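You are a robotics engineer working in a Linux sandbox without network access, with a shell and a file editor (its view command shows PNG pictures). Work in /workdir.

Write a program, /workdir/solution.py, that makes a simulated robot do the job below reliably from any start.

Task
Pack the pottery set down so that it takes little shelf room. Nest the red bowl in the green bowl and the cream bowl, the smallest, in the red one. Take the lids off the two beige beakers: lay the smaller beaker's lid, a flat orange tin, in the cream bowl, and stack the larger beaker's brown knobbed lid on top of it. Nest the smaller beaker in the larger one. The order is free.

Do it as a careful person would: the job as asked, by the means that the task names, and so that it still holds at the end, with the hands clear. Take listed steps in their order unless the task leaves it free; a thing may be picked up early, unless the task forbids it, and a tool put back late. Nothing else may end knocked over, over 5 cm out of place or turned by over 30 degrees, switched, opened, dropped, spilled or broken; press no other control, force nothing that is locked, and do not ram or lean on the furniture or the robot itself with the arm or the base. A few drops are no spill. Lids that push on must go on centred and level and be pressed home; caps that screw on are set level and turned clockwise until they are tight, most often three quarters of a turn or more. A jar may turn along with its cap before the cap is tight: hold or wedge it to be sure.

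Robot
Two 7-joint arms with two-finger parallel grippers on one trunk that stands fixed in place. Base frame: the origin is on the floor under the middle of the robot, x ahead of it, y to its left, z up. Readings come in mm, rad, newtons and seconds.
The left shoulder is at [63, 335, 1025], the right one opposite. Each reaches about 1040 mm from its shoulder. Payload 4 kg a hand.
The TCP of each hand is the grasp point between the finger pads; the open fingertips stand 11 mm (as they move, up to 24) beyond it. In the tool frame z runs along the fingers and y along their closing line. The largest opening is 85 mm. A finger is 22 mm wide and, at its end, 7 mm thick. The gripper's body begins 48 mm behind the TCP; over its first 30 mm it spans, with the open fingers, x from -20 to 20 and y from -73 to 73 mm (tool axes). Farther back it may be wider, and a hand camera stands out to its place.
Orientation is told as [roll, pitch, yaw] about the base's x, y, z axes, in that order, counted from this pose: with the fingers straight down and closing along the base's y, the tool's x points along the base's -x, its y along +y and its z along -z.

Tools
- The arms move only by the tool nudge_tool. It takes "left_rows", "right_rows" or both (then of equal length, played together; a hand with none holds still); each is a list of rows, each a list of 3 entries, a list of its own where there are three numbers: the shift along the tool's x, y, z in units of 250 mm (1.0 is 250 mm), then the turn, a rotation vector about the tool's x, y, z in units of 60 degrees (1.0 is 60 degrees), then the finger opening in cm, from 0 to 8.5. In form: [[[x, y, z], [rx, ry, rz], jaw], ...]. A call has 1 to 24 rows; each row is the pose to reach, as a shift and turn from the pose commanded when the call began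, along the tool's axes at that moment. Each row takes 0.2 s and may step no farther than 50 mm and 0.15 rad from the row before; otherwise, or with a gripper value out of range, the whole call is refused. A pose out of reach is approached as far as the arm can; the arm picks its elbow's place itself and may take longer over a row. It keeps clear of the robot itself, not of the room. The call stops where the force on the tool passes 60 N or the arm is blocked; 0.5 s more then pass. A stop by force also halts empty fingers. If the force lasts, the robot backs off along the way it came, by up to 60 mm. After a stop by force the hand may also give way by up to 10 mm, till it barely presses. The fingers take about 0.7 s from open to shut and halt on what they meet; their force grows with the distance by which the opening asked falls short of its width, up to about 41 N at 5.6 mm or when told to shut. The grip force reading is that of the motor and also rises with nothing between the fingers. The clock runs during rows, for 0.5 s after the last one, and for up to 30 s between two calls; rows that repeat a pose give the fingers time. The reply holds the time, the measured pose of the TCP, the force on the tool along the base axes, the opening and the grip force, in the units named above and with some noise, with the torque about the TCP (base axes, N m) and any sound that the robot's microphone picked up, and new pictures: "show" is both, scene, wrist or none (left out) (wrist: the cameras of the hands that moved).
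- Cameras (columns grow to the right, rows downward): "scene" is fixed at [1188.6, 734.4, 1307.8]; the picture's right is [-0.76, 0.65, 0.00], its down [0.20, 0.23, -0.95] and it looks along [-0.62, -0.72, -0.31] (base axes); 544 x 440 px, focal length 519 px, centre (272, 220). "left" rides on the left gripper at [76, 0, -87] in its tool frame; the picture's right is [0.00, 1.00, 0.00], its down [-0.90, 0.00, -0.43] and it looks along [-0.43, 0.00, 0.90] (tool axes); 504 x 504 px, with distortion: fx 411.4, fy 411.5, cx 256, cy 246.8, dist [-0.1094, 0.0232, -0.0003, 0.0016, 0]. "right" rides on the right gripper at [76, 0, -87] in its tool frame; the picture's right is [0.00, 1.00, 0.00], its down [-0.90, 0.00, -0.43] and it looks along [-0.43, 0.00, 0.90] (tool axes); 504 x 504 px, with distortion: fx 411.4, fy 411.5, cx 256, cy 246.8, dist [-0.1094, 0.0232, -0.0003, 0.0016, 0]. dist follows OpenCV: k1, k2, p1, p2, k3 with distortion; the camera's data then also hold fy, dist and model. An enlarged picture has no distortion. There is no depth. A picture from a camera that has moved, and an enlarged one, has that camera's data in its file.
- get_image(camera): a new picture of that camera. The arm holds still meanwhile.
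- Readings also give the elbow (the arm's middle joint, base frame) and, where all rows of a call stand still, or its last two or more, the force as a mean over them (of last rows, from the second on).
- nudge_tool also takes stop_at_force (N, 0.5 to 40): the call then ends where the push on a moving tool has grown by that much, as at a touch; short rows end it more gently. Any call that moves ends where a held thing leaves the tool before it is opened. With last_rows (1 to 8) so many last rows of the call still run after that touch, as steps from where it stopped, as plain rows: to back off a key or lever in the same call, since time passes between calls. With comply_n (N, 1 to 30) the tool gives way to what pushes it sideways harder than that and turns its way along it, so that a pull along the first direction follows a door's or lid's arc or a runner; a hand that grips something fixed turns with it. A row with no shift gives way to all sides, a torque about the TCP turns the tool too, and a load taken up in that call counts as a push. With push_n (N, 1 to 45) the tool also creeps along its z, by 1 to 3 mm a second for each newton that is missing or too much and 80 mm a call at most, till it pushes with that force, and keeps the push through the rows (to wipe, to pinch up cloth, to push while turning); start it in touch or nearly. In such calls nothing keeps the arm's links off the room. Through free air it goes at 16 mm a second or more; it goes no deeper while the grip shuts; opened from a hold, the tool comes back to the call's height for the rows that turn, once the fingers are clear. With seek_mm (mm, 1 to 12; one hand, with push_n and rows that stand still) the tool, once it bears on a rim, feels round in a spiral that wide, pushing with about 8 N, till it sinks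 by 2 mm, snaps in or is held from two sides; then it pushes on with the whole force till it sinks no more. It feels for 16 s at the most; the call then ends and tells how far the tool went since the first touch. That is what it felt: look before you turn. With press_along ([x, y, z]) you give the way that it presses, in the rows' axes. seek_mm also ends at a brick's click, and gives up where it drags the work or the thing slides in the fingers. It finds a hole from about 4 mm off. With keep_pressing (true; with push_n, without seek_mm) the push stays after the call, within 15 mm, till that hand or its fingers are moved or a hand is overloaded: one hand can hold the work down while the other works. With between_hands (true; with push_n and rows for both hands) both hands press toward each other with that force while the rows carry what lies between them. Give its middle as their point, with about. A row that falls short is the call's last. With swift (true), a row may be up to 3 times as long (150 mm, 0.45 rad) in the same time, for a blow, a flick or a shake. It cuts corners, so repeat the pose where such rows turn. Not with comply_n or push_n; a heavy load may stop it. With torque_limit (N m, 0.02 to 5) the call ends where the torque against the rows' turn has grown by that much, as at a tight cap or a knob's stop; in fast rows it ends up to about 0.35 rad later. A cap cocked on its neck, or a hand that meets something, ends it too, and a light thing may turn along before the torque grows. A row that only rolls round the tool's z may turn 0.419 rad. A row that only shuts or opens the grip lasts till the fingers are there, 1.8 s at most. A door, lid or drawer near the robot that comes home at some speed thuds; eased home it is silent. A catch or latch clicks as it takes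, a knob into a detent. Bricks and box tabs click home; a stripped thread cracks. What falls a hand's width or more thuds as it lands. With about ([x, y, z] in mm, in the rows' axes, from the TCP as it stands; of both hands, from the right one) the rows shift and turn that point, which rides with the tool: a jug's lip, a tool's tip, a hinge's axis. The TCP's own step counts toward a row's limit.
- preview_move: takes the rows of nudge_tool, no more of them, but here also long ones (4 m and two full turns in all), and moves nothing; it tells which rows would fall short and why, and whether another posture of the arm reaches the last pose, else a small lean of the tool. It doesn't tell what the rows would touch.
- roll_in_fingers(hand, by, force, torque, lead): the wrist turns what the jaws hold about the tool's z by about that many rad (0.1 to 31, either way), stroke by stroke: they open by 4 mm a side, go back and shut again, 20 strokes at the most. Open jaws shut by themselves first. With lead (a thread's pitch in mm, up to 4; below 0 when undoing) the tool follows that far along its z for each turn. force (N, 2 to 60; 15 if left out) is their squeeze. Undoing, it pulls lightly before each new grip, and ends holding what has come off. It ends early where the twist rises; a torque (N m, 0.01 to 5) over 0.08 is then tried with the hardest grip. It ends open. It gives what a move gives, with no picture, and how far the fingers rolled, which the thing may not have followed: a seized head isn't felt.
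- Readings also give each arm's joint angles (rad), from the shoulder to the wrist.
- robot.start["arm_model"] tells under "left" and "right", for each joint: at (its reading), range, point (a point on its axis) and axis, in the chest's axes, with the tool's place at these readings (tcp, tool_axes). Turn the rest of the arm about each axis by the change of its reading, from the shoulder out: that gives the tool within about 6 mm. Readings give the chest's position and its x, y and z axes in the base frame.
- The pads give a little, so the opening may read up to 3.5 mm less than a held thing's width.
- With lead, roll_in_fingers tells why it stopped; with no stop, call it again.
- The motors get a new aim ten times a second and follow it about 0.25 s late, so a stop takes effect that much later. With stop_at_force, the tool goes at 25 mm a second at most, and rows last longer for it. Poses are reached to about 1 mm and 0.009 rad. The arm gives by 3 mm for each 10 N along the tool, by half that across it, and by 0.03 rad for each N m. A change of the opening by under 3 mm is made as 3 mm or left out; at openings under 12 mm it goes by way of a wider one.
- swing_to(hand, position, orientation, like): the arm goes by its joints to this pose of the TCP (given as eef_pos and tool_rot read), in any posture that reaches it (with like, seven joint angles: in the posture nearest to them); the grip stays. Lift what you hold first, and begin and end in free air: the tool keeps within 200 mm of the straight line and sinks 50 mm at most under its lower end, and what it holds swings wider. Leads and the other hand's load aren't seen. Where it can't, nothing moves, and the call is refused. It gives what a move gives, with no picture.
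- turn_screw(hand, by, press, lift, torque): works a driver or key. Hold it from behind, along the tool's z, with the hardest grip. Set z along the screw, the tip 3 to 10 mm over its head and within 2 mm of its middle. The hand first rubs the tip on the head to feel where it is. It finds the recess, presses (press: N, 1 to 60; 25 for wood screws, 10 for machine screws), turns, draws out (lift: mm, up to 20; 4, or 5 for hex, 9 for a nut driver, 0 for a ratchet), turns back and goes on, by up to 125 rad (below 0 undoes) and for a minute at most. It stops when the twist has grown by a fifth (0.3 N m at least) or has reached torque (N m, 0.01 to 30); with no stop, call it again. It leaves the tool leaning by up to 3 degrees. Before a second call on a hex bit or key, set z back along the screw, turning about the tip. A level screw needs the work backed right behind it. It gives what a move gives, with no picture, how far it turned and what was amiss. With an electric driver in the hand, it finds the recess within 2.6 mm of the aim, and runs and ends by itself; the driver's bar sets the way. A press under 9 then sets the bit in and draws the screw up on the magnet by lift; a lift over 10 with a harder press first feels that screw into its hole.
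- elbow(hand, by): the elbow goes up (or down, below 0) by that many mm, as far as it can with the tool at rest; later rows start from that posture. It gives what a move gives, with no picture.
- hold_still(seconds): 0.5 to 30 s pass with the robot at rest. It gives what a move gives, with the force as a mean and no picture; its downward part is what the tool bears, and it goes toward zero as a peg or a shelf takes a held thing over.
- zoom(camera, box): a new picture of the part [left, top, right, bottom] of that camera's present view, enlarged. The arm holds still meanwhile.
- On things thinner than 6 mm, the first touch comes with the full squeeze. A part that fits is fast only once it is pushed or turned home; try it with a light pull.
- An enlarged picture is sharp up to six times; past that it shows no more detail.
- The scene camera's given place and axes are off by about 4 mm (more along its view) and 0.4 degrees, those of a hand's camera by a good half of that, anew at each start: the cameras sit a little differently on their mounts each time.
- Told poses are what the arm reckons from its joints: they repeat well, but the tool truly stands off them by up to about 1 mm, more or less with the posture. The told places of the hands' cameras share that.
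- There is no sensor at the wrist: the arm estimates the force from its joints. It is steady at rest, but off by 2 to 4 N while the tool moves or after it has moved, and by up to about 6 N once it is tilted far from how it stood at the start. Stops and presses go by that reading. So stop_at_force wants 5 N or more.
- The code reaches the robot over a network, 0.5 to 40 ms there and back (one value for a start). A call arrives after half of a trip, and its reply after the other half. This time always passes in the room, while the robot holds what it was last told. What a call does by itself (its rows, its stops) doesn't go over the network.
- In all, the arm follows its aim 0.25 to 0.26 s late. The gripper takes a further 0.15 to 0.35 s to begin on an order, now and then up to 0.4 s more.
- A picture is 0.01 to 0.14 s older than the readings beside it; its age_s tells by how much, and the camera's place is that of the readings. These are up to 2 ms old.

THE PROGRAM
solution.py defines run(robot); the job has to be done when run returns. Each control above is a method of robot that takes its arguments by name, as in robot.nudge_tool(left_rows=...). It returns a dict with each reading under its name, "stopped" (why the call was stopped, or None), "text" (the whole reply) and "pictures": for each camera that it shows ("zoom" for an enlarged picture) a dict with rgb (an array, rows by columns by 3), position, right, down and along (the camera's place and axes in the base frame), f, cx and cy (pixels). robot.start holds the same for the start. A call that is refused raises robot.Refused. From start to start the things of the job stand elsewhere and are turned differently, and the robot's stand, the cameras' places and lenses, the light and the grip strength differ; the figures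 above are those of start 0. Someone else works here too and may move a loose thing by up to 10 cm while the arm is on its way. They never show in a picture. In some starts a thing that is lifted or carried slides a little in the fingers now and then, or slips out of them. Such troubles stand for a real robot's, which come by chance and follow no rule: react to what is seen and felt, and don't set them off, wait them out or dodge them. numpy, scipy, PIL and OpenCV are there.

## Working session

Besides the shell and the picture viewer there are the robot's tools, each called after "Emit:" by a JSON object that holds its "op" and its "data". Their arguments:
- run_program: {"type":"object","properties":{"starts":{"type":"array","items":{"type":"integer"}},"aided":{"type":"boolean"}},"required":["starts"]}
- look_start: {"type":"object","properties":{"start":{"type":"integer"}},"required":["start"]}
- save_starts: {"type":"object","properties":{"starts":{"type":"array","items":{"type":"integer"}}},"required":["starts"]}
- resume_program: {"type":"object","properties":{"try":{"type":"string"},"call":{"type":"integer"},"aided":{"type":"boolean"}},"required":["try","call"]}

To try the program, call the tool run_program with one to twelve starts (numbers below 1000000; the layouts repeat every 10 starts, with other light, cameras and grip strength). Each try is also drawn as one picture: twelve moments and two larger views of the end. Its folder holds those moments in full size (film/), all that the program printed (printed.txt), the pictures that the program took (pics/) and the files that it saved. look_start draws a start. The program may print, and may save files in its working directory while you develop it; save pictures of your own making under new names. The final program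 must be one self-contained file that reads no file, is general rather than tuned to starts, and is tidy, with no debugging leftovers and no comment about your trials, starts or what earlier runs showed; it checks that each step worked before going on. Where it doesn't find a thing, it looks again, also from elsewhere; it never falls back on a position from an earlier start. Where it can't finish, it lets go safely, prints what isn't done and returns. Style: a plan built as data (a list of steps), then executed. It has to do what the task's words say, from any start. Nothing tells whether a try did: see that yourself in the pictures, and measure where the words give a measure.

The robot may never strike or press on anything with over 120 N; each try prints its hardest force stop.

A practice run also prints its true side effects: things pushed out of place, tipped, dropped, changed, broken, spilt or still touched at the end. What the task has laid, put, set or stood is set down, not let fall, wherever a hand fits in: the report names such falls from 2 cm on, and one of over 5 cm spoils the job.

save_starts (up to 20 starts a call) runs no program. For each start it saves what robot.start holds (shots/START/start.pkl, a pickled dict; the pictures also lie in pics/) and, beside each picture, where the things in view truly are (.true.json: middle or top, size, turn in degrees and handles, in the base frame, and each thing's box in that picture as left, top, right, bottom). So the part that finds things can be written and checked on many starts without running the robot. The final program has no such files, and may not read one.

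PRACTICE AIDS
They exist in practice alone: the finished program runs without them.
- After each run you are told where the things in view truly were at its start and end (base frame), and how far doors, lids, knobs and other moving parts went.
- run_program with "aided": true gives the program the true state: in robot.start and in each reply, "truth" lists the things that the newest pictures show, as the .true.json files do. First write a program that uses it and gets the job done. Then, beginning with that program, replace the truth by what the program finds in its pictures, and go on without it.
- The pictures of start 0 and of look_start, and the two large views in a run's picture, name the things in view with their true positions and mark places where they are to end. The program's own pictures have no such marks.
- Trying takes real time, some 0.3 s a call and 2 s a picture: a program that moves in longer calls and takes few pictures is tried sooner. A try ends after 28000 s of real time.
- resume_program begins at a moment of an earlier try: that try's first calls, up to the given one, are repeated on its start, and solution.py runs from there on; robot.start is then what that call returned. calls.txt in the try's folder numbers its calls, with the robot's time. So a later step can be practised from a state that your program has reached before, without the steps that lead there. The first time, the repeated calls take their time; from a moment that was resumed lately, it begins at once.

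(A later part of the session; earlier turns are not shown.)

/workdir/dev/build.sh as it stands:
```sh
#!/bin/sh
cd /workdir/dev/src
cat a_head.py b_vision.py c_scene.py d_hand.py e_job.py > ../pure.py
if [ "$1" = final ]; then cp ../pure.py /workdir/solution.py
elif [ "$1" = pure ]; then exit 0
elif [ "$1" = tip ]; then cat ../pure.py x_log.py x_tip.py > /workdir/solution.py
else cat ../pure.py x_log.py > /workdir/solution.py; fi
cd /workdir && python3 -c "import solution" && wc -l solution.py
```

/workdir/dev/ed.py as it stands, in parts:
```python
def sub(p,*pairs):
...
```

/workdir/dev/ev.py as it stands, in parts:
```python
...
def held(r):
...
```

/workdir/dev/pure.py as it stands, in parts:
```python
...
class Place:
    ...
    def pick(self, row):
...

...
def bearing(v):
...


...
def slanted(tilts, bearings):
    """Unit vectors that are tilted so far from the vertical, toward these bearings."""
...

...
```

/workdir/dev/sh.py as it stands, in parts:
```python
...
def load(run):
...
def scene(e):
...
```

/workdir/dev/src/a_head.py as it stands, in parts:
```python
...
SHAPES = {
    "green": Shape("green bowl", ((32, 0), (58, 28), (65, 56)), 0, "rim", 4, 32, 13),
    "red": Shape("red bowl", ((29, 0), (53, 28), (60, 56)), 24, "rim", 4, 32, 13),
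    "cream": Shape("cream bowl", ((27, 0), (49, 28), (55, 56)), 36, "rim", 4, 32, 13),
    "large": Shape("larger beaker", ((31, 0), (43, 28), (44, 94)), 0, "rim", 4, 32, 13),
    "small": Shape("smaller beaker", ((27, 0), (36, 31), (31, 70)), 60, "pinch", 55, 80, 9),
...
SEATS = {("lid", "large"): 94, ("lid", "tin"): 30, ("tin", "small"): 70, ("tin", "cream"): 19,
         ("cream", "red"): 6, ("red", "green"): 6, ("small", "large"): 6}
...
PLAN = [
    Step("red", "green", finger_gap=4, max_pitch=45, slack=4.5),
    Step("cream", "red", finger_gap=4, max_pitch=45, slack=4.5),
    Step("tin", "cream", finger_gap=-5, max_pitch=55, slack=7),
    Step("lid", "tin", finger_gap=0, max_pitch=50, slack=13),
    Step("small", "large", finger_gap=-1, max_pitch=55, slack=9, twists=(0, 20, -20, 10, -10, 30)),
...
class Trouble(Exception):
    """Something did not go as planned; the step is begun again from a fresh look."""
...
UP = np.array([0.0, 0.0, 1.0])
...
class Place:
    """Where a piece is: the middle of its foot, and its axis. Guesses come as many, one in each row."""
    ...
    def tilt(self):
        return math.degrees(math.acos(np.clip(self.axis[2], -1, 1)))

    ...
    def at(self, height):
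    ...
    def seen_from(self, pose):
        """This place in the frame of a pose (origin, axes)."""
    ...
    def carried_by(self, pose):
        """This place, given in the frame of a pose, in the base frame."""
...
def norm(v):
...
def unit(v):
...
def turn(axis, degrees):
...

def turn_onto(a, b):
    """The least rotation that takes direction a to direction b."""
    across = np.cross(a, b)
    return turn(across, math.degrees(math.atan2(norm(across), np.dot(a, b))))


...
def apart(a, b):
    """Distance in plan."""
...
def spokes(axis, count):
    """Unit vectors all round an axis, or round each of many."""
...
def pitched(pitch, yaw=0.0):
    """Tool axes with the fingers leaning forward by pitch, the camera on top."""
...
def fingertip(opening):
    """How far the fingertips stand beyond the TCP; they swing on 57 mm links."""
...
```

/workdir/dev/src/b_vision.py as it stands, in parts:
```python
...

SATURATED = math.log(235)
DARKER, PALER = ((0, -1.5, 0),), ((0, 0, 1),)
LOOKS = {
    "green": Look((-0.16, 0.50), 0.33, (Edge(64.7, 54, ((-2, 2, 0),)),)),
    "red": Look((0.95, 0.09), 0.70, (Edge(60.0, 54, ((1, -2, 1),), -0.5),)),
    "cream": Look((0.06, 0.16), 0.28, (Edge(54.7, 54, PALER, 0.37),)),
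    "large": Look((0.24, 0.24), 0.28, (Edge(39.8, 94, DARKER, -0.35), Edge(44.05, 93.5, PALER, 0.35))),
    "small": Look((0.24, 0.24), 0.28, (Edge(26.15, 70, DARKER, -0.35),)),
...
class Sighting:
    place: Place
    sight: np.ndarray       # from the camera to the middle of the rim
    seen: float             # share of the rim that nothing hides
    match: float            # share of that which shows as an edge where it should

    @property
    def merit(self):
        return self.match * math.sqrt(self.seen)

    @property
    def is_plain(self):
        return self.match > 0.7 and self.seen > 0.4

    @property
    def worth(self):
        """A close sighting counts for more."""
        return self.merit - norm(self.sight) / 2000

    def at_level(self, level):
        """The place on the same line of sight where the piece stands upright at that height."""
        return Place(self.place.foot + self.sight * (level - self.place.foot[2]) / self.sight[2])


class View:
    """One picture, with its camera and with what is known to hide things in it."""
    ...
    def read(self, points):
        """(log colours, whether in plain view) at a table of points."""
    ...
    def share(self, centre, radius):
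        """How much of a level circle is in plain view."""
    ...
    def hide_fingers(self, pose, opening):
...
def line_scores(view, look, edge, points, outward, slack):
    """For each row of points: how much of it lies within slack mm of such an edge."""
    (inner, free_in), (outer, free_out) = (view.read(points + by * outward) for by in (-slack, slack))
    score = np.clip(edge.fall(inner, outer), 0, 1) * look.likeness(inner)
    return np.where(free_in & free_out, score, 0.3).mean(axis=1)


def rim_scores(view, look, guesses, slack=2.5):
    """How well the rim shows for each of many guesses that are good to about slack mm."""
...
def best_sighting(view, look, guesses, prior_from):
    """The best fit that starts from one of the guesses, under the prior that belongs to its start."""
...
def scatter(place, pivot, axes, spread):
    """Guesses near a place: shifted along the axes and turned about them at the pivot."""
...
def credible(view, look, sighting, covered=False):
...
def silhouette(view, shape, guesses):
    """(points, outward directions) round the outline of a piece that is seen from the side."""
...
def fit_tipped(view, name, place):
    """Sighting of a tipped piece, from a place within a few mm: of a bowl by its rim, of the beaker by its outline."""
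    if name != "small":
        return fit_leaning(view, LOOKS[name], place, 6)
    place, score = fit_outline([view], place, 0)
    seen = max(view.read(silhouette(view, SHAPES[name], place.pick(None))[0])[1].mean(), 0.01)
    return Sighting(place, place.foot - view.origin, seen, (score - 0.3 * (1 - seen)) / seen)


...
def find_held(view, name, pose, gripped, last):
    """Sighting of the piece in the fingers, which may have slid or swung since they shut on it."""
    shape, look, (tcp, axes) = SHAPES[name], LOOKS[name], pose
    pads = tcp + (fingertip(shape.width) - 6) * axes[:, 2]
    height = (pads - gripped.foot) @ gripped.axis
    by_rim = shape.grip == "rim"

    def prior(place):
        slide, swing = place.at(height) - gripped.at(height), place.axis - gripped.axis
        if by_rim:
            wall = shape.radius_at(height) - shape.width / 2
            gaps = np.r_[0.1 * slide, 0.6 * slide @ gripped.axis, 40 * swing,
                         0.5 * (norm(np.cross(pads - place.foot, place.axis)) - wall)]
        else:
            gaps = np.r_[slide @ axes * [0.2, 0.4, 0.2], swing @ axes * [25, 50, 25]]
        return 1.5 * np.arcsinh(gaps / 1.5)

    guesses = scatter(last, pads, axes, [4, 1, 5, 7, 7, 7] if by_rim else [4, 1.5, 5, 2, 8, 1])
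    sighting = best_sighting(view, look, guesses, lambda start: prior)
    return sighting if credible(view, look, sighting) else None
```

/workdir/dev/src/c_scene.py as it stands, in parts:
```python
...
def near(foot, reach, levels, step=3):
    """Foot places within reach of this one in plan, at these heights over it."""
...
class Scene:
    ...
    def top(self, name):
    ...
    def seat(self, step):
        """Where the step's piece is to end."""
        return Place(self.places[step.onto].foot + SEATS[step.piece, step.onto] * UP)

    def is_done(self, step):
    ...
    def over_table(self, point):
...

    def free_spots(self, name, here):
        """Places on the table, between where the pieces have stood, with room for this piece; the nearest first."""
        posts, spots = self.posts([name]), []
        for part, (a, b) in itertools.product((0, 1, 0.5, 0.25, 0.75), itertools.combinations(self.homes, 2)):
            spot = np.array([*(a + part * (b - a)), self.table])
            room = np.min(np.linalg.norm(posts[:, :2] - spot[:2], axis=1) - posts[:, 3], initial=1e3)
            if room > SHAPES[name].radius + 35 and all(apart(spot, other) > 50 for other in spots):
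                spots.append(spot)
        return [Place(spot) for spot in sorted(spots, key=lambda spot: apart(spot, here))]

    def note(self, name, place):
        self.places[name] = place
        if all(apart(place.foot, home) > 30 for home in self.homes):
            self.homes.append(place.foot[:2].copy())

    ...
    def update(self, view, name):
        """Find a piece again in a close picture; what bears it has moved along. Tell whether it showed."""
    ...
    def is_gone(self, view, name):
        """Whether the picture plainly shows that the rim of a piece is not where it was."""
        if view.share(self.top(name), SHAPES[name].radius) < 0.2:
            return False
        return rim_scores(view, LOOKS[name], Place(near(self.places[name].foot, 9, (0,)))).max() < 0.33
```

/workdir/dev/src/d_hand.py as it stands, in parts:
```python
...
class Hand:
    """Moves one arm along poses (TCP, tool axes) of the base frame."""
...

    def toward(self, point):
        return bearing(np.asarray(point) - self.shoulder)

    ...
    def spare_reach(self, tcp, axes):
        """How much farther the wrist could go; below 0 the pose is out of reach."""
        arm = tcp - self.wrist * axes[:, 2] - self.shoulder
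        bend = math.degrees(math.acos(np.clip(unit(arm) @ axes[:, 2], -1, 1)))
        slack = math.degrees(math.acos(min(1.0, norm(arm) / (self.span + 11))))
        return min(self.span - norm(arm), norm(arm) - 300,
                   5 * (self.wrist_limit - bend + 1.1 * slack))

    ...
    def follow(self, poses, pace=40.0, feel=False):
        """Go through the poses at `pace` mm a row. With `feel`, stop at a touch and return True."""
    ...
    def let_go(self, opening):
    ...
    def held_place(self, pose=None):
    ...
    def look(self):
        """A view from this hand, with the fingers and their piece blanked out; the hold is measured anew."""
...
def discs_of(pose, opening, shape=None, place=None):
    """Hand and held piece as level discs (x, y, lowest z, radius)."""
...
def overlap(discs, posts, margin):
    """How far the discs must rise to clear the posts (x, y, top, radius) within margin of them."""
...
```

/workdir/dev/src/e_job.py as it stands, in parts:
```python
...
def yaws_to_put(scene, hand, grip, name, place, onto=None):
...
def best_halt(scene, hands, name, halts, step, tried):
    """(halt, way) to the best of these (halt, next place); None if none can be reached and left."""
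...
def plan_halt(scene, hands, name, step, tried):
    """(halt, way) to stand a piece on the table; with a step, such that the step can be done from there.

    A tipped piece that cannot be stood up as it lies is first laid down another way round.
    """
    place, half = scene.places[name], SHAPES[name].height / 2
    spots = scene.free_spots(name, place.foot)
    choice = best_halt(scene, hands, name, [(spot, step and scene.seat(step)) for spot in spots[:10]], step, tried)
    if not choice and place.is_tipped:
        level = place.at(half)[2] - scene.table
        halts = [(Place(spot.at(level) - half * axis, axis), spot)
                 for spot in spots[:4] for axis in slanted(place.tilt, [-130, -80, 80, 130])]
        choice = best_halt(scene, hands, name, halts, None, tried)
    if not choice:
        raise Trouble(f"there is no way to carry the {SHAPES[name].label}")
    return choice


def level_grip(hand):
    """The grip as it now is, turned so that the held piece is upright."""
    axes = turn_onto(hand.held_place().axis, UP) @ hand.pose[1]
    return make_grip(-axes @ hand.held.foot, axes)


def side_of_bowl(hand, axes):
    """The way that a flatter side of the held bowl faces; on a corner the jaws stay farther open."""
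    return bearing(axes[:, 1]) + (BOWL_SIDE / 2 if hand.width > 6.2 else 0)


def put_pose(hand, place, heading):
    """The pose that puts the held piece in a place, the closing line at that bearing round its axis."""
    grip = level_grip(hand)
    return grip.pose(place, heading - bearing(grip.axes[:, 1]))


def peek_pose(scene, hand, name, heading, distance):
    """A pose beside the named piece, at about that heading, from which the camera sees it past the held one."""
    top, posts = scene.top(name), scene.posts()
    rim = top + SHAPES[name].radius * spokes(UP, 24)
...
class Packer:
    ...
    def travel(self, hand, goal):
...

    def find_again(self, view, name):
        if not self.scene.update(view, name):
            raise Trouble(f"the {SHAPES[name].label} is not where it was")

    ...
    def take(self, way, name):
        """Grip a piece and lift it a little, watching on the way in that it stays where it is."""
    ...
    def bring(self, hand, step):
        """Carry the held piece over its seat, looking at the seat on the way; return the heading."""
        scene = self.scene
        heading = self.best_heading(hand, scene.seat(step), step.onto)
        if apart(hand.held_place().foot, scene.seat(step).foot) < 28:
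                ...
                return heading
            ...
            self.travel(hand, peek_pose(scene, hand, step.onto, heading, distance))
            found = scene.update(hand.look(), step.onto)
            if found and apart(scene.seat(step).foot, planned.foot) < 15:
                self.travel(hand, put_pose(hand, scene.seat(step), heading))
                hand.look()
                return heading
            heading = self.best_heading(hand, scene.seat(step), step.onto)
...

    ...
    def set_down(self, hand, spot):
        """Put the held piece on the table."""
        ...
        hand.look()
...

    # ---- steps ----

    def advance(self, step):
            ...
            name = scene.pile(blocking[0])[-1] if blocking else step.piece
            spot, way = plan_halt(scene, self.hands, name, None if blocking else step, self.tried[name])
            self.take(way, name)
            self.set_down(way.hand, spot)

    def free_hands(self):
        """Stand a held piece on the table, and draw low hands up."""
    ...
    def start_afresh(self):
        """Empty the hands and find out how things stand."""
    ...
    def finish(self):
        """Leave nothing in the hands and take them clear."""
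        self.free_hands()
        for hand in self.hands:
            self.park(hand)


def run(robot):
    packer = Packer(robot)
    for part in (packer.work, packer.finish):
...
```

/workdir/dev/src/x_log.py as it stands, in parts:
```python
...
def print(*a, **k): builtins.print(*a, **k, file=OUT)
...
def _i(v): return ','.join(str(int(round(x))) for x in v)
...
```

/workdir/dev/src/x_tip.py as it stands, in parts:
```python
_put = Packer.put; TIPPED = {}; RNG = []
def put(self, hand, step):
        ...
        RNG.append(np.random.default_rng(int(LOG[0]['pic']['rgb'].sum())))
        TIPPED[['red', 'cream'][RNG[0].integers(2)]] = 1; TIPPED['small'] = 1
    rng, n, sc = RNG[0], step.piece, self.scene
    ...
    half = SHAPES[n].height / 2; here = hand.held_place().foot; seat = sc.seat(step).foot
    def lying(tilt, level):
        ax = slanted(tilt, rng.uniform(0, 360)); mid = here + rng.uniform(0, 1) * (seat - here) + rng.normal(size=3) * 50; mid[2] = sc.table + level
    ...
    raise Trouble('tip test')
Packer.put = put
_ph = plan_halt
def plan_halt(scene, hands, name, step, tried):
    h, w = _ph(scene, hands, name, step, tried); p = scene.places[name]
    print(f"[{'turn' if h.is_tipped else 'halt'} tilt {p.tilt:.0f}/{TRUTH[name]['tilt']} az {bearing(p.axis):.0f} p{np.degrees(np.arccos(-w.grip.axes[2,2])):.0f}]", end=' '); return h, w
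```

```bash
cd /workdir/dev; cp -r src src_v2; cat > /tmp/e13.py <<'E'
import sys; sys.path.insert(0,'/workdir/dev')
from ed import sub
sub('b_vision.py',(('    guesses = scatter(last, pads','\n\n\n') if False else '''    guesses = scatter(last, pads, axes, [4, 1, 5, 7, 7, 7] if by_rim else [4, 1.5, 5, 2, 8, 1])
    sighting = best_sighting(view, look, guesses, lambda start: prior)
    return sighting if credible(view, look, sighting) else None
''','''    for swing in (7, 22):
        spread = [4, 1, 5, swing, swing, 7] if by_rim else [4, 1.5, 5, 2, swing, 1]
        sighting = best_sighting(view, look, scatter(last, pads, axes, spread), lambda start: prior)
        if credible(view, look, sighting):
            return sighting
    return None
'''))
sub('c_scene.py',('''        """Where the step's piece is to end."""
        return Place(self.places[step.onto].foot + SEATS[step.piece, step.onto] * UP)
''','''        """Where the step's piece is to end. What bears it can lie no lower than its own seat."""
        foot = self.places[step.onto].foot
        levels = [self.seat(other).foot[2] for other in PLAN if other.piece == step.onto and self.is_done(other)]
        return Place(np.r_[foot[:2], max([foot[2], *levels]) + SEATS[step.piece, step.onto]])
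'''),
(('    def free_spots','    def note'),'''    def room(self, name, point):
        """How far from a point in plan the nearest of the other pieces is."""
        posts = self.posts([name])
        return np.min(np.linalg.norm(posts[:, :2] - point[:2], axis=1) - posts[:, 3], initial=1e3)

    def free_spots(self, name, here):
        """Places on the table, between where the pieces have stood, with room for this piece; the nearest first."""
        spots = []
        for part, (a, b) in itertools.product((0, 1, 0.5, 0.25, 0.75), itertools.combinations(self.homes, 2)):
            spot = np.array([*(a + part * (b - a)), self.table])
            if self.room(name, spot) > SHAPES[name].radius + 35 and all(apart(spot, other) > 50 for other in spots):
                spots.append(spot)
        return [Place(spot) for spot in sorted(spots, key=lambda spot: apart(spot, here))]

'''))
sub('d_hand.py',('''    def toward(self, point):''','''    @property
    def swing(self):
        """How far the held piece has swung since the fingers shut on it."""
        return angle(self.held.axis, self.gripped.axis)

    def toward(self, point):'''),
('''math.degrees(math.acos(np.clip(unit(arm) @ axes[:, 2], -1, 1)))''','''angle(arm, axes[:, 2])'''))
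sub('a_head.py',('''math.degrees(math.acos(np.clip(self.axis[2], -1, 1)))''','''angle(self.axis, UP)'''),
('''def turn_onto(a, b):
    """The least rotation that takes direction a to direction b."""
    across = np.cross(a, b)
    return turn(across, math.degrees(math.atan2(norm(across), np.dot(a, b))))
''','''def angle(a, b):
    return math.degrees(math.atan2(norm(np.cross(a, b)), np.dot(a, b)))


def turn_onto(a, b):
    """The least rotation that takes direction a to direction b."""
    return turn(np.cross(a, b), angle(a, b))
'''))
sub('e_job.py',('''    """(halt, way) to stand a piece on the table; with a step, such that the step can be done from there.
''','''    """(halt, way) to stand a piece on the table, or None; with a step, such that it can be done from there.
'''),
('''        choice = best_halt(scene, hands, name, halts, None, tried)
    if not choice:
        raise Trouble(f"there is no way to carry the {SHAPES[name].label}")
    return choice
''','''        choice = best_halt(scene, hands, name, halts, None, tried)
    return choice


def plan_push(scene, hands, name):
    """(hand, pose, shift) with which the shut fingers push a hemmed-in piece to where it has more room."""
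    middle, radius = scene.places[name].at(SHAPES[name].height / 2), SHAPES[name].radius
    posts, others, options = scene.posts(), scene.posts([name]), []
    for way, behind in itertools.product(spokes(UP, 24), (radius + 20, radius + 40)):
        goal = middle + 70 * way
        room = min(scene.room(name, goal), 110)
        if not scene.over_table(goal) or scene.room(name, middle + 25 * way) < min(scene.room(name, middle), 60):
            continue
        tip, shift = np.r_[(middle - behind * way)[:2], scene.table + 22], (behind - radius + 60) * way
        for hand, pitch, aside in itertools.product(hands, range(25, 70, 10), range(-60, 61, 20)):
            axes = pitched(pitch, hand.toward(middle) + aside)
            tcp = tip - fingertip(0) * axes[:, 2]
            path = [(tcp + by, axes) for by in (-50 * axes[:, 2], 0, shift / 2, shift)]
            if min(hand.spare_reach(*pose) for pose in path) > 0:
                discs = [discs_of(pose, 0) for pose in path]
                if overlap(np.vstack(discs[:2]), posts, 3) < 0 and overlap(np.vstack(discs), others, 5) < 0:
                    options.append((norm(goal[:2]) / 2 + behind + abs(aside) / 4 - room, hand, path[1], shift))
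    if not options:
        raise Trouble(f"there is no way to get at the {SHAPES[name].label}")
    return min(options, key=lambda option: option[0])[1:]
'''),
('''            found = scene.update(hand.look(), step.onto)
''','''            found = scene.update(self.watch(hand), step.onto)
'''),
('''heading))
                hand.look()
''','''heading))
                self.watch(hand)
'''),
('''    def find_again(self''','''    def watch(self, hand):
        """A view from a hand that carries a piece, which has to be still well in its fingers."""
        view = hand.look()
        if hand.swing > 22:
            raise Trouble(f"the {SHAPES[hand.holding].label} has swung in the fingers")
        return view

    def find_again(self'''),
('''    # ---- steps ----
''','''    def push(self, name):
        hand, (tcp, axes), shift = plan_push(self.scene, self.hands, name)
        hand.jaw = 0
        self.travel(hand, (tcp - 70 * axes[:, 2], axes))
        if not hand.follow([(tcp, axes)], 10, feel=True):
            hand.follow([(tcp + shift, axes)], 10, feel=True)
            hand.shift(-12 * unit(shift))
        self.start_afresh()

    # ---- steps ----
'''),
('''            spot, way = plan_halt(scene, self.hands, name, None if blocking else step, self.tried[name])
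            self.take(way, name)
            self.set_down(way.hand, spot)
''','''            spot, way = plan_halt(scene, self.hands, name, None if blocking else step, self.tried[name]) or (None, None)
            if way:
                self.take(way, name)
                self.set_down(way.hand, spot)
            else:
                self.push(name)
'''),
('''        """Leave nothing in the hands and take them clear."""
        self.free_hands()
        for hand in self.hands:
''','''        """Leave nothing in the hands and take them clear."""
        with contextlib.suppress(Trouble):
            self.free_hands()
        for hand in self.hands:
            if hand.holding:        # with no better place for it, let it down where it is
                hand.shift((self.scene.table - hand.held_place().foot[2] - 10) * UP, 5, feel=True)
                hand.let_go(85)
'''))
E
python3 /tmp/e13.py; ./build.sh pure; cat > q.py <<'E'
from sh import *
import types,time,glob
st=pickle.load(open('/workdir/shots/4/start.pkl','rb')); R=types.SimpleNamespace(start=st); hands=[S.Hand(R,'left'),S.Hand(R,'right')]
L=load('029_start164'); sc=scene(L[5])
for k,(f,a) in L[48]['places'].items(): sc.note(k,S.Place(f,a))
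t=time.time()
try:
    h,pose,sh=S.plan_push(sc,hands,'small'); print(h.name,np.round(pose[0]),np.round(pose[1][:,2],2),np.round(sh),time.time()-t)
except S.Trouble as e: print(e)
L=load('029_start154')
for i in range(16,22):
    e=L[i]; pic=dict(e['pic']); pic['rgb']=cv2.imdecode(pic['rgb'],1); v=S.View(pic,e['off'],e['cast']); v.hide_fingers(e['pose'],e['width'])
    g=S.Place(*e['gripped']).carried_by(e['pose']); last=g if i==16 or not s else hl.carried_by(e['pose'])
    s=S.find_held(v,'cream',e['pose'],g,last); hl=s and s.place.seen_from(e['pose'])
    print(i,s and (round(s.place.tilt),e['now']['cream']['tilt'],np.round(s.place.at(28)-e['now']['cream']['centre']),round(s.match,2)))
A=[];B=[]
for p in sorted(glob.glob('/workdir/runs/02[89]*/log.pkl')):
    for e in load(p.split('/')[3]):
        if e['kind']=='lower':
            n={'red':'green','cream':'red','tin':'cream','lid':'cream','small':'large'}[e['holding']]; v=view(e)[0]; s=scene(e)
            for d,X in ((0,A),(1,B)):
                f=s.places[n].foot+d*np.array([30,-30,0]); sh=v.share(f+S.SHAPES[n].height*S.UP,S.SHAPES[n].radius)
                if sh>=0.2: X.append((n,(S.rim_scores(v,S.LOOKS[n],S.Place(S.near(f,9,(0,)))).max()-0.3*(1-sh))/sh))
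for n in('green','red','cream','large'): print(n,*[np.round(np.percentile([x[1] for x in X if x[0]==n] or [9],[0,10,50,90,100]),2) for X in(A,B)])
E
python3 q.py
```

```text
left [782.  66. 889.] [ 0.31 -0.64 -0.71] [ 50. -87.  -0.] 0.3325080871582031
16 (26, 29, array([-7.,  1.,  8.]), 0.94)
17 (47, 54, array([-5.,  1.,  6.]), 0.91)
18 (54, 59, array([-3.,  1.,  5.]), 0.97)
19 (52, 59, array([-4.,  1.,  4.]), 0.93)
20 (52, 59, array([-3.,  1.,  4.]), 0.93)
21 (51, 55, array([-4., -2.,  6.]), 0.91)
green [0.5  0.67 0.86 0.99 1.19] [0.06 0.09 0.13 0.22 0.23]
red [0.46 0.47 0.8  0.92 0.97] [0.06 0.1  0.14 0.47 0.5 ]
cream [0.8  0.84 0.96 1.02 1.05] [0.1  0.1  0.16 0.24 0.33]
large [0.34 0.41 0.81 0.94 0.99] [0.1  0.14 0.2  0.29 0.32]
```

```bash
cd /workdir/dev; cat > q.py <<'E'
from sh import *
import types,time,glob,itertools
st=pickle.load(open('/workdir/shots/4/start.pkl','rb')); R=types.SimpleNamespace(start=st); hands=[S.Hand(R,'left'),S.Hand(R,'right')]
L=load('029_start164'); sc=scene(L[5])
for k,(f,a) in L[48]['places'].items(): sc.note(k,S.Place(f,a))
name='small'; middle=sc.places[name].at(35); radius=36; posts,others=sc.posts(),sc.posts([name]); print(sc.room(name,middle),np.round(posts[-3:]))
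for az in range(30,181,15):
    way=S.slanted(90,az); goal=middle+70*way; out=[]
    for behind in (56,76):
        tip,shift=np.r_[(middle-behind*way)[:2],872],(behind-radius+60)*way
        for hand,pitch,aside in itertools.product(hands,range(25,70,10),range(-80,81,10)):
            axes=S.pitched(pitch,hand.toward(middle)+aside); tcp=tip-S.fingertip(0)*axes[:,2]
            path=[(tcp+by,axes) for by in(-50*axes[:,2],0,shift/2,shift)]
            if min(hand.spare_reach(*p) for p in path)>0:
                d=[S.discs_of(p,0) for p in path]; out.append((round(max(S.overlap(np.vstack(d[:2]),posts,3),S.overlap(np.vstack(d),others,5))),behind,hand.name,pitch,aside))
    print(az,sc.over_table(goal),round(sc.room(name,middle+25*way)),round(sc.room(name,goal)),sorted(out)[:2])
E
python3 q.py
```

```text
40.22086369842255 [[736. -68. 862.  27.]
 [736. -68. 890.  49.]
 [736. -68. 918.  55.]]
30 True 65 110 [(49, 56, 'left', 35, -30), (49, 56, 'left', 35, -20)]
45 True 65 109 [(49, 56, 'left', 35, -40), (49, 56, 'left', 35, -30)]
60 True 63 105 [(47, 56, 'left', 25, 20), (48, 56, 'left', 25, -10)]
75 True 59 98 [(41, 56, 'left', 25, -10), (41, 56, 'left', 25, 0)]
90 True 55 88 [(20, 56, 'right', 25, -10), (20, 56, 'right', 25, 0)]
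105 True 50 76 [(6, 76, 'right', 25, -10), (6, 76, 'right', 25, 0)]
120 True 43 62 [(6, 76, 'right', 25, 0), (6, 76, 'right', 25, 10)]
135 True 37 46 [(29, 76, 'right', 35, -40), (29, 76, 'right', 35, -30)]
150 True 30 29 [(29, 76, 'right', 35, -30), (29, 76, 'right', 35, -20)]
165 True 25 10 [(29, 76, 'right', 35, -20), (29, 76, 'right', 35, -10)]
180 True 20 -8 [(24, 76, 'left', 45, -30), (31, 76, 'left', 55, -30)]
```

```bash
cd /workdir/dev; cat > /tmp/e14.py <<'E'
import sys; sys.path.insert(0,'/workdir/dev')
from ed import sub
sub('e_job.py',(('def plan_push','def level_grip'),'''def plan_push(scene, hands, name):
    """(hand, pose, shift) with which the shut fingers push a hemmed-in piece to where it has more room."""
    place, radius = scene.places[name], SHAPES[name].radius
    middle, level = place.at(SHAPES[name].height / 2), scene.table + (32 if place.is_tipped else 22)
    posts, others, options = scene.posts(), scene.posts([name]), []
    for way, behind in itertools.product(spokes(UP, 24), (20, 30, 40)):
        goal = middle + 70 * way
        if not scene.over_table(goal) or scene.room(name, middle + 25 * way) < min(scene.room(name, middle), 60):
            continue
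        tip, shift = np.r_[(middle - (radius + behind) * way)[:2], level], (behind + 60) * way
        cost = norm(goal[:2]) / 2 + behind / 2 - min(scene.room(name, goal), 110)
        for hand, pitch, aside in itertools.product(hands, range(15, 70, 10), range(-60, 61, 20)):
            axes = pitched(pitch, hand.toward(middle) + aside)
            path = [(tip - fingertip(0) * axes[:, 2] + by, axes) for by in (-50 * axes[:, 2], 0, shift / 2, shift)]
            if min(hand.spare_reach(*pose) for pose in path) > 0:
                discs = [discs_of(pose, 0) for pose in path]
                if overlap(np.vstack(discs[:2]), posts, 3) < 0 and overlap(np.vstack(discs), others, 5) < 0:
                    options.append((cost + abs(aside) / 4, hand, path[1], shift))
    if not options:
        raise Trouble(f"there is no way to get at the {SHAPES[name].label}")
    return min(options, key=lambda option: option[0])[1:]


'''))
sub('b_vision.py',('''score, 0.3).mean(axis=1)
''','''score, UNSEEN).mean(axis=1)


def of_seen_part(score, seen):
    """A score, less what the hidden part of its line has added."""
    return (score - UNSEEN * (1 - seen)) / max(seen, 0.01)
'''),('''    seen = max(view.read(silhouette(view, SHAPES[name], place.pick(None))[0])[1].mean(), 0.01)
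    return Sighting(place, place.foot - view.origin, seen, (score - 0.3 * (1 - seen)) / seen)
''','''    seen = view.read(silhouette(view, SHAPES[name], place.pick(None))[0])[1].mean()
    return Sighting(place, place.foot - view.origin, seen, of_seen_part(score, seen))
'''),('''SATURATED = math.log(235)
''','''SATURATED = math.log(235)
UNSEEN = 0.3                # score of an edge that is hidden; 1 is a clear edge and 0 none
'''))
sub('c_scene.py',('''        if view.share(self.top(name), SHAPES[name].radius) < 0.2:
            return False
        return rim_scores(view, LOOKS[name], Place(near(self.places[name].foot, 9, (0,)))).max() < 0.33
''','''        seen = view.share(self.top(name), SHAPES[name].radius)
        score = rim_scores(view, LOOKS[name], Place(near(self.places[name].foot, 9, (0,)))).max()
        return seen >= 0.2 and of_seen_part(score, seen) < 0.3
'''))
sub('x_tip.py',(('    def lying(tilt','Packer.put = put'),'''    gr = sc.places['green'].foot
    def lying(tilt, level):
        ax = slanted(tilt, rng.uniform(0, 360)); mid = gr + slanted(90, rng.uniform(-70, 70)) * (65 + SHAPES[n].radius + rng.uniform(6, 22)); mid[2] = sc.table + level
        return Place(mid - half * ax, ax) if sc.room(n, mid) > SHAPES[n].radius + 4 and 620 < mid[0] < 900 else None
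    for _ in range(1500):
        p = lying(rng.choice([65, 75]), 40)
        if p and yaws_to_put(sc, hand, level_grip(hand), n, p): break
    else: print('no tip'); return _put(self, hand, step)
    try: self.set_down(hand, Place(p.foot + 6 * UP, p.axis))
    finally: print(f'\\nTIP {n} {_i(p.at(half))} az {bearing(p.axis):.0f}')
    sc.places.pop(n)
    raise Trouble('tip test')
'''),("        TIPPED[['red', 'cream'][RNG[0].integers(2)]] = 1; TIPPED['small'] = 1","        TIPPED['small'] = 1"),
(('    h, w = _ph(scene','\n    print(f"[{'),'''    r = _ph(scene, hands, name, step, tried); p = scene.places[name]
    if r is None or (name == 'small' and FORCE.pop(0, 0)): print('[PUSH]', end=' '); return None
    h, w = r'''),('_ph = plan_halt','_ph = plan_halt; FORCE = {0: 1}'))
E
python3 /tmp/e14.py; ./build.sh tip; cat > q.py <<'E'
from sh import *
import types,time
st=pickle.load(open('/workdir/shots/4/start.pkl','rb')); R=types.SimpleNamespace(start=st); hands=[S.Hand(R,'left'),S.Hand(R,'right')]
L=load('029_start164'); sc=scene(L[5])
for k,(f,a) in L[48]['places'].items(): sc.note(k,S.Place(f,a))
t=time.time(); h,pose,sh=S.plan_push(sc,hands,'small'); print(h.name,np.round(pose[0]),np.round(pose[1][:,2],2),np.round(sh),time.time()-t)
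p=sc.places['small']; sc.places['small']=S.Place(p.foot+60*S.unit(sh),p.axis); print(S.plan_halt(sc,hands,'small',S.PLAN[4],[]) is not None)
E
python3 q.py
```

```text
1725 solution.py
right [837. -93. 903.] [ 0.39  0.16 -0.91] [-26.  97.  -0.] 0.5246200561523438
True
```

Emit:
{"op": "run_program", "data": {"starts": [174,173,171,176,177,179], "aided": true}}

```text
start 174: the program ran to its end; ended at 359 s after 193 calls; force stops 0; side effects: none; picture: runs/030_start174/film.png
truly, at the start (base frame, mm): stoneware bowl middle [791.0, 299.0, 878.0], turned 8.0 degrees; stoneware bowl middle [736.0, -68.0, 878.0], turned -97.0 degrees; stoneware bowl middle [798.0, 518.0, 878.0], turned -52.0 degrees; tin of encaustic wax middle [884.0, -12.0, 935.0], turned 89.0 degrees; teapot lid middle [656.0, -439.0, 964.0], turned -71.0 degrees; bisque beaker middle [884.0, -12.0, 885.0], turned 89.0 degrees; bisque beaker middle [656.0, -439.0, 897.0], turned -71.0 degrees
truly, at the end (base frame, mm): stoneware bowl middle [736.0, -68.0, 884.0], turned -6.0 degrees; stoneware bowl middle [736.0, -68.0, 878.0], turned -99.0 degrees; stoneware bowl middle [736.0, -68.0, 890.0], turned -100.0 degrees; tin of encaustic wax middle [736.0, -68.0, 895.0], turned 95.0 degrees; teapot lid middle [732.0, -68.0, 930.0], turned -40.0 degrees; bisque beaker middle [697.0, -254.0, 885.0], turned 81.0 degrees; bisque beaker middle [656.0, -439.0, 897.0], turned -71.0 degrees; gift tag middle [995.0, -275.0, 851.0], turned -90.0 degrees; gift tag middle [995.0, -200.0, 851.0], turned -95.0 degrees; rubber stamp middle [970.0, -80.0, 889.0], turned -90.0 degrees; gift tag middle [995.0, -350.0, 851.0], turned -85.0 degrees
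red:l0 cream:l0 tin:r40 lid:r15 small:r40  #41 release small NOT FOUND

TIP small 793,-175,889 az -74
Looking again: the smaller beaker is not where it was.
[PUSH] [halt tilt 82/84 az -87 p60] small:r2  #52 take small d 0,2,1 tilt 82 err -1,0,0
 #53 take small d 0,1,-1 tilt 82 err -1,1,-1
 #54 take small d -14,-4,-1 tilt 82 err -3,1,-2
Looking again: the smaller beaker has moved.
[halt tilt 83/84 az -87 p75] small:r3  #60 take small d -2,3,0 tilt 83 err -1,1,-3
 #61 take small d 0,0,0 tilt 83 err -1,1,-3
 #62 take small d -2,-1,1 tilt 83 err -3,1,-1
Looking again: the right hand did not get th ... ).
Looking again: the right hand did not get there (out of reach).
Looking again: the right hand did not get there (out of reach).
Stopped: the right hand did not get there (out of reach).
Not done: put the smaller beaker in or on the larger beaker.

start 173: the program ran to its end; ended at 325 s after 172 calls; force stops 0; side effects: bisque ware tipped; picture: runs/030_start173/film.png
truly, at the start (base frame, mm): stoneware bowl middle [649.0, 222.0, 878.0], turned 133.0 degrees; stoneware bowl middle [661.0, -18.0, 878.0], turned -126.0 degrees; stoneware bowl middle [714.0, 579.0, 878.0], turned 36.0 degrees; tin of encaustic wax middle [809.0, 31.0, 935.0], turned -158.0 degrees; teapot lid middle [764.0, -417.0, 964.0], turned 19.0 degrees; bisque beaker middle [809.0, 31.0, 885.0], turned -158.0 degrees; bisque beaker middle [764.0, -417.0, 897.0], turned 19.0 degrees
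truly, at the end (base frame, mm): stoneware bowl middle [653.0, -19.0, 884.0], turned 146.0 degrees; stoneware bowl middle [653.0, -18.0, 878.0], turned -121.0 degrees; stoneware bowl middle [653.0, -19.0, 890.0], turned -33.0 degrees; tin of encaustic wax middle [653.0, -19.0, 895.0], turned -162.0 degrees; teapot lid middle [653.0, -22.0, 930.0], turned 55.0 degrees; bisque beaker middle [690.0, -180.0, 882.0], turned -161.0 degrees; bisque beaker middle [764.0, -417.0, 897.0], turned 19.0 degrees
red:l0  #11 check red 0,-1,10 done False
red:r5 cream:l0 tin:l30 lid:r15  #38 watch tin d 0,-4,-3 tilt 8 err 0,1,-2
small:r30  #46 held small d -3,7,-4 tilt 70 err -3,7,-5 w 55.2
 #47 release small NOT FOUND

TIP small 709,-124,891 az -48
Looking again: the smaller beaker is not where it was.
[PUSH] [halt tilt 80/84 az -60 p75] small:r3  #58 take small d 0,1,-1 tilt 80 err 1,1,-2
 #59 take small d 0,0,0 tilt 80 err 0,1,-2
 #60 take small NOT FOUND
Looking again: the hand cannot put the smaller beaker there as it holds it.
Looking again: there is no room to put the smaller beaker down.
Looking  ... king again: there is no room to put the smaller beaker down.
Looking again: there is no room to put the smaller beaker down.
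Looking again: there is no room to put the smaller beaker down.
Not done: put the smaller beaker in or on the larger beaker.

start 171: the program ran to its end; ended at 233 s after 161 calls; force stops 0; side effects: none; picture: runs/030_start171/film.png
truly, at the start (base frame, mm): stoneware bowl middle [678.0, 171.0, 878.0], turned -109.0 degrees; stoneware bowl middle [799.0, -67.0, 878.0], turned 66.0 degrees; stoneware bowl middle [787.0, 482.0, 878.0], turned 137.0 degrees; tin of encaustic wax middle [861.0, 103.0, 935.0], turned -103.0 degrees; teapot lid middle [805.0, -236.0, 964.0], turned -94.0 degrees; bisque beaker middle [861.0, 103.0, 885.0], turned -103.0 degrees; bisque beaker middle [805.0, -236.0, 897.0], turned -94.0 degrees
truly, at the end (base frame, mm): stoneware bowl middle [799.0, -67.0, 884.0], turned -115.0 degrees; stoneware bowl middle [799.0, -67.0, 878.0], turned 66.0 degrees; stoneware bowl middle [799.0, -67.0, 890.0], turned 111.0 degrees; tin of encaustic wax middle [799.0, -68.0, 896.0], turned -112.0 degrees; teapot lid middle [797.0, -68.0, 931.0], turned -82.0 degrees; bisque beaker middle [802.0, -235.0, 892.0], turned 23.0 degrees; bisque beaker middle [802.0, -235.0, 897.0], turned -94.0 degrees
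red:r0 cream:l30 tin:l35 lid:r25 small:r45  #40 held small d 6,-3,1 tilt 75 err 6,-4,1 w 56.3
 #41 release small NOT FOUND

TIP small 898,-116,890 az 165
Looking again: the smaller beaker is not where it was.
small:r45 The set is packed.

start 176: the program ran to its end; ended at 607 s after 269 calls; force stops 0; side effects: none; picture: runs/030_start176/film.png
truly, at the start (base frame, mm): stoneware bowl middle [715.0, 110.0, 878.0], turned 2.0 degrees; stoneware bowl middle [832.0, -76.0, 878.0], turned 81.0 degrees; stoneware bowl middle [836.0, 282.0, 878.0], turned -179.0 degrees; tin of encaustic wax middle [881.0, 73.0, 935.0], turned 100.0 degrees; teapot lid middle [683.0, -234.0, 964.0], turned -4.0 degrees; bisque beaker middle [881.0, 73.0, 885.0], turned 100.0 degrees; bisque beaker middle [683.0, -234.0, 897.0], turned -4.0 degrees
truly, at the end (base frame, mm): stoneware bowl middle [832.0, -80.0, 884.0], turned -12.0 degrees; stoneware bowl middle [831.0, -80.0, 878.0], turned 80.0 degrees; stoneware bowl middle [831.0, -80.0, 890.0], turned 125.0 degrees; tin of encaustic wax middle [831.0, -80.0, 895.0], turned 91.0 degrees; teapot lid middle [831.0, -79.0, 930.0], turned 3.0 degrees; bisque beaker middle [683.0, -235.0, 891.0], turned 67.0 degrees; bisque beaker middle [683.0, -235.0, 897.0], turned -5.0 degrees
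red:r15 cream:l35  #19 check cream 1,-1,9 done False
cream:r20 tin:l40 lid:r30 small:l35  #47 release small NOT FOUND

TIP small 894,23,890 az 120
Looking again: the smaller beaker is not where it was.
[PUSH] Looking again: there is no way to get at the smaller beaker.
[halt tilt 98/97 az 121 p60] small:l2  #58 take small NOT FOUND
Looking again: the smaller beaker is not where it was.
[halt tilt 99/97 az 121 p60] small:l2  #64 take small NOT FOUND
Looking again: the smaller beaker is not where it was.
[halt tilt 100/97 az 122 p75] small:l38  #70 take small NOT FOUND
Looking again: the smaller ... all:l2  #76 take small NOT FOUND
Looking again: the smaller beaker is not where it was.
[halt tilt 98/97 az 122 p45] small:l7  #82 take small d 9,1,0 tilt 98 err 3,-6,2
 #83 take small NOT FOUND
 #84 take small NOT FOUND
small:r15 The set is packed.

start 177: the program ran to its end; ended at 453 s after 257 calls; force stops 0; side effects: none; picture: runs/030_start177/film.png
truly, at the start (base frame, mm): stoneware bowl middle [785.0, 176.0, 878.0], turned 132.0 degrees; stoneware bowl middle [694.0, -32.0, 878.0], turned 159.0 degrees; stoneware bowl middle [805.0, 525.0, 878.0], turned 69.0 degrees; tin of encaustic wax middle [895.0, -20.0, 935.0], turned 19.0 degrees; teapot lid middle [678.0, -212.0, 964.0], turned -91.0 degrees; bisque beaker middle [895.0, -20.0, 885.0], turned 19.0 degrees; bisque beaker middle [678.0, -212.0, 897.0], turned -91.0 degrees
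truly, at the end (base frame, mm): stoneware bowl middle [693.0, -38.0, 884.0], turned 98.0 degrees; stoneware bowl middle [693.0, -38.0, 878.0], turned 145.0 degrees; stoneware bowl middle [693.0, -38.0, 890.0], turned 99.0 degrees; tin of encaustic wax middle [693.0, -38.0, 895.0], turned -1.0 degrees; teapot lid middle [694.0, -34.0, 930.0], turned -78.0 degrees; bisque beaker middle [675.0, -213.0, 891.0], turned -107.0 degrees; bisque beaker middle [676.0, -212.0, 897.0], turned -96.0 degrees
red:l0 cream:l0 Looking again: the cream bowl slipped out of the fingers.
cream:l0  #27 check cream 1,1,10 done False
cream:r0 tin:l45 lid:r10 small:r40  #55 release small NOT FOUND

TIP small 793,31,890 az 124
Looking again: the smaller beaker is not where it was.
[PUSH] [halt tilt 100/97 az 113 p75] small:l3  #66 take small d -1,0,0 tilt 100 err 1,0,0
 #67 take small d 0,1,0 tilt 100 err 1,0,0
 #68 take small d 1,0,0 tilt 100 err 1,0,-1
small:l30 Looking again: the smaller beaker slipped out of the fingers.
small:r30 The set is packed.

start 179: the program ran to its end; ended at 530 s after 260 calls; force stops 0; side effects: none; picture: runs/030_start179/film.png
truly, at the start (base frame, mm): stoneware bowl middle [653.0, 132.0, 878.0], turned 26.0 degrees; stoneware bowl middle [765.0, -187.0, 878.0], turned 78.0 degrees; stoneware bowl middle [776.0, 336.0, 878.0], turned -122.0 degrees; tin of encaustic wax middle [850.0, -29.0, 935.0], turned 89.0 degrees; teapot lid middle [820.0, -371.0, 964.0], turned -140.0 degrees; bisque beaker middle [850.0, -29.0, 885.0], turned 89.0 degrees; bisque beaker middle [820.0, -371.0, 897.0], turned -140.0 degrees
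truly, at the end (base frame, mm): stoneware bowl middle [765.0, -188.0, 884.0], turned 31.0 degrees; stoneware bowl middle [765.0, -188.0, 878.0], turned 80.0 degrees; stoneware bowl middle [765.0, -188.0, 890.0], turned -151.0 degrees; tin of encaustic wax middle [765.0, -188.0, 895.0], turned 83.0 degrees; teapot lid middle [765.0, -187.0, 930.0], turned -125.0 degrees; bisque beaker middle [820.0, -371.0, 891.0], turned 156.0 degrees; bisque beaker middle [819.0, -370.0, 897.0], turned -140.0 degrees
truly, parts that move: bag sealer timer dial turns from 0 (shut) to 180 (open) degrees: 0 at the start, 0 to 0 on the way, 0 at the end
red:r0  #11 check red 0,0,8 done False
red:r0 cream:l35 tin:r35 lid:r20 small:r35  #47 release small NOT FOUND

TIP small 875,-133,889 az 124
Looking again: the smaller beaker is not where it was.
[PUSH] [halt tilt 97/97 az 109 p60] small:l2  #58 take small NOT FOUND
Looking again: the smaller beaker is not where it was.
[halt tilt 98/97 az 109 p60] small:l2  #64 take small NOT FOUND
Looking again: the smaller beaker is not where it was.
[halt tilt 98/97 az 109 p45] small:l7  #70 take small d 6,-3,0 tilt 98 err 3,-3,0
 #71 take small d -14,2,1 tilt 98 err -5,0,1
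 #72 take small NOT FOUND
small:r20  #77 take small d 63,-14,0 tilt 0 err 0,0,-1
Looking again: the smaller beaker has moved.
small:r20 The set is packed.
```

```bash
cd /workdir/dev; tail -n +9 ../runs/030_start174/all.txt | head -8 | cut -c1-130; python3 - <<'E'
import pickle,numpy as np
M=pickle.load(open('/workdir/runs/030_start174/moves.pkl','rb'))
for m in [m for m in M if m['n']>=63][:9]: print(m['n'],m['who'][:40],len(m['kw'].get('right_rows',m['kw'].get('left_rows'))),np.round(m['eef_pos']),np.round(m['tool_rot'],2),np.round(m['joint angles'],2),m['grip_width'],(m['stopped'] or '')[:60],m['text'][:0])
print(M[-2]['text'][:300]); print(pickle.load(open('/workdir/shots/4/start.pkl','rb'))['arm_model']['right']['range'])
E
python3 sh.py 030_start173 60 61 | cut -c1-40; cp /tmp/m.png /tmp/m1.png;  python3 sh.py 030_start176 58 70 | cut -c1-40; python3 -c "
import cv2,numpy as np
cv2.imwrite('/tmp/m.png',cv2.resize(np.hstack([cv2.imread('/tmp/m1.png'),cv2.imread('/tmp/m.png')]),None,fx=.7,fy=.7,interpolation=cv2.INTER_AREA))"
```

```text
[halt tilt 83/84 az -87 p75] small:r3  #60 take small d -2,3,0 tilt 83 err -1,1,-3
 #61 take small d 0,0,0 tilt 83 err -1,1,-3
 #62 take small d -2,-1,1 tilt 83 err -3,1,-1
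Looking again: the right hand did not get there (out of reach).
Looking again: the right hand did not get there (out of reach).
Looking again: the right hand did not get there (out of reach).
Looking again: the right hand did not get there (out of reach).
Looking again: the right hand did not get there (out of reach).
63 set_jaw<take<take<advance 3 [ 737. -235.  886.] [-0.11 -0.14  1.68] [-0.11  1.02 -0.55  0.84  0.35  1.25 -1.73] 71.2  
63 follow<shift<take<take 2 [ 737. -235.  900.] [-0.11 -0.14  1.68] [-0.11  1.01 -0.55  0.82  0.35  1.28 -1.73] 71.2  
64 follow<travel<set_down<advance 19 [ 691. -253.  910.] [ 0.06  1.32 -3.13] [ 0.04  0.9  -0.31  2.19  2.8   1.32 -2.87] 71.2  
65 follow<set_down<advance<work 2 [ 693. -254.  909.] [0.04 1.33 3.13] [ 0.02  0.91 -0.34  2.19  2.8   1.34 -2.85] 71.2  
65 follow<set_down<advance<work 6 [ 692. -254.  885.] [ 0.08  1.33 -3.1 ] [-0.07  1.02 -0.45  2.18  2.84  1.43 -2.75] 71.2 stopped in row 6 (right hand): the force on the tool changed 
65 set_jaw<let_go<release<set_down 3 [ 692. -254.  885.] [ 0.08  1.33 -3.1 ] [-0.07  1.02 -0.45  2.18  2.84  1.43 -2.75] 84.8  
65 follow<shift<release<set_down 3 [ 679. -254.  902.] [ 0.08  1.33 -3.1 ] [-0.07  0.97 -0.47  2.22  2.82  1.44 -2.75] 84.8  
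65 follow<shift<release<set_down 5 [ 628. -251.  927.] [-2.55  1.49  0.56] [ 0.13  1.17 -0.25  2.35  2.87  2.05 -3.06] 84.8  
65 follow<shift<free_hands<start_afresh 3 [ 628. -251.  928.] [-2.56  1.49  0.55] [ 0.13  1.17 -0.25  2.34  2.86  2.05 -3.06] 84.8  
time_s: 357.9
left_eef_pos: [437.6, 484.4, 1179.5]
left_tool_rot: [0.005, 0.085, -3.141]
left_force: [-0.4, 0.1, -1.3]
left_wrist_torque: [-0.04, -0.01, 0.06]
left_grip_width: 85.2
left_grasp_force: 0.1
left_joint angles: [-0.216, 0.173, 0.265, 1.246, -0.089, 1.655, 0.466]
left_elbow: [131.1, 351.1,
[[-3.05433, 3.05433], [-2.19911, 2.19911], [-3.05433, 3.05433], [0.03491, 2.53073], [-3.05433, 3.05433], [-2.04204, 2.04204], [-3.05433, 3.05433]]
60 take [ 690. -180.  887.] {'red': [653
61 take [ 690. -180.  900.] {'red': [653
58 take [820.  85. 967.] {'red': [832, -
70 take [805.  63. 975.] {'red': [832, -
```

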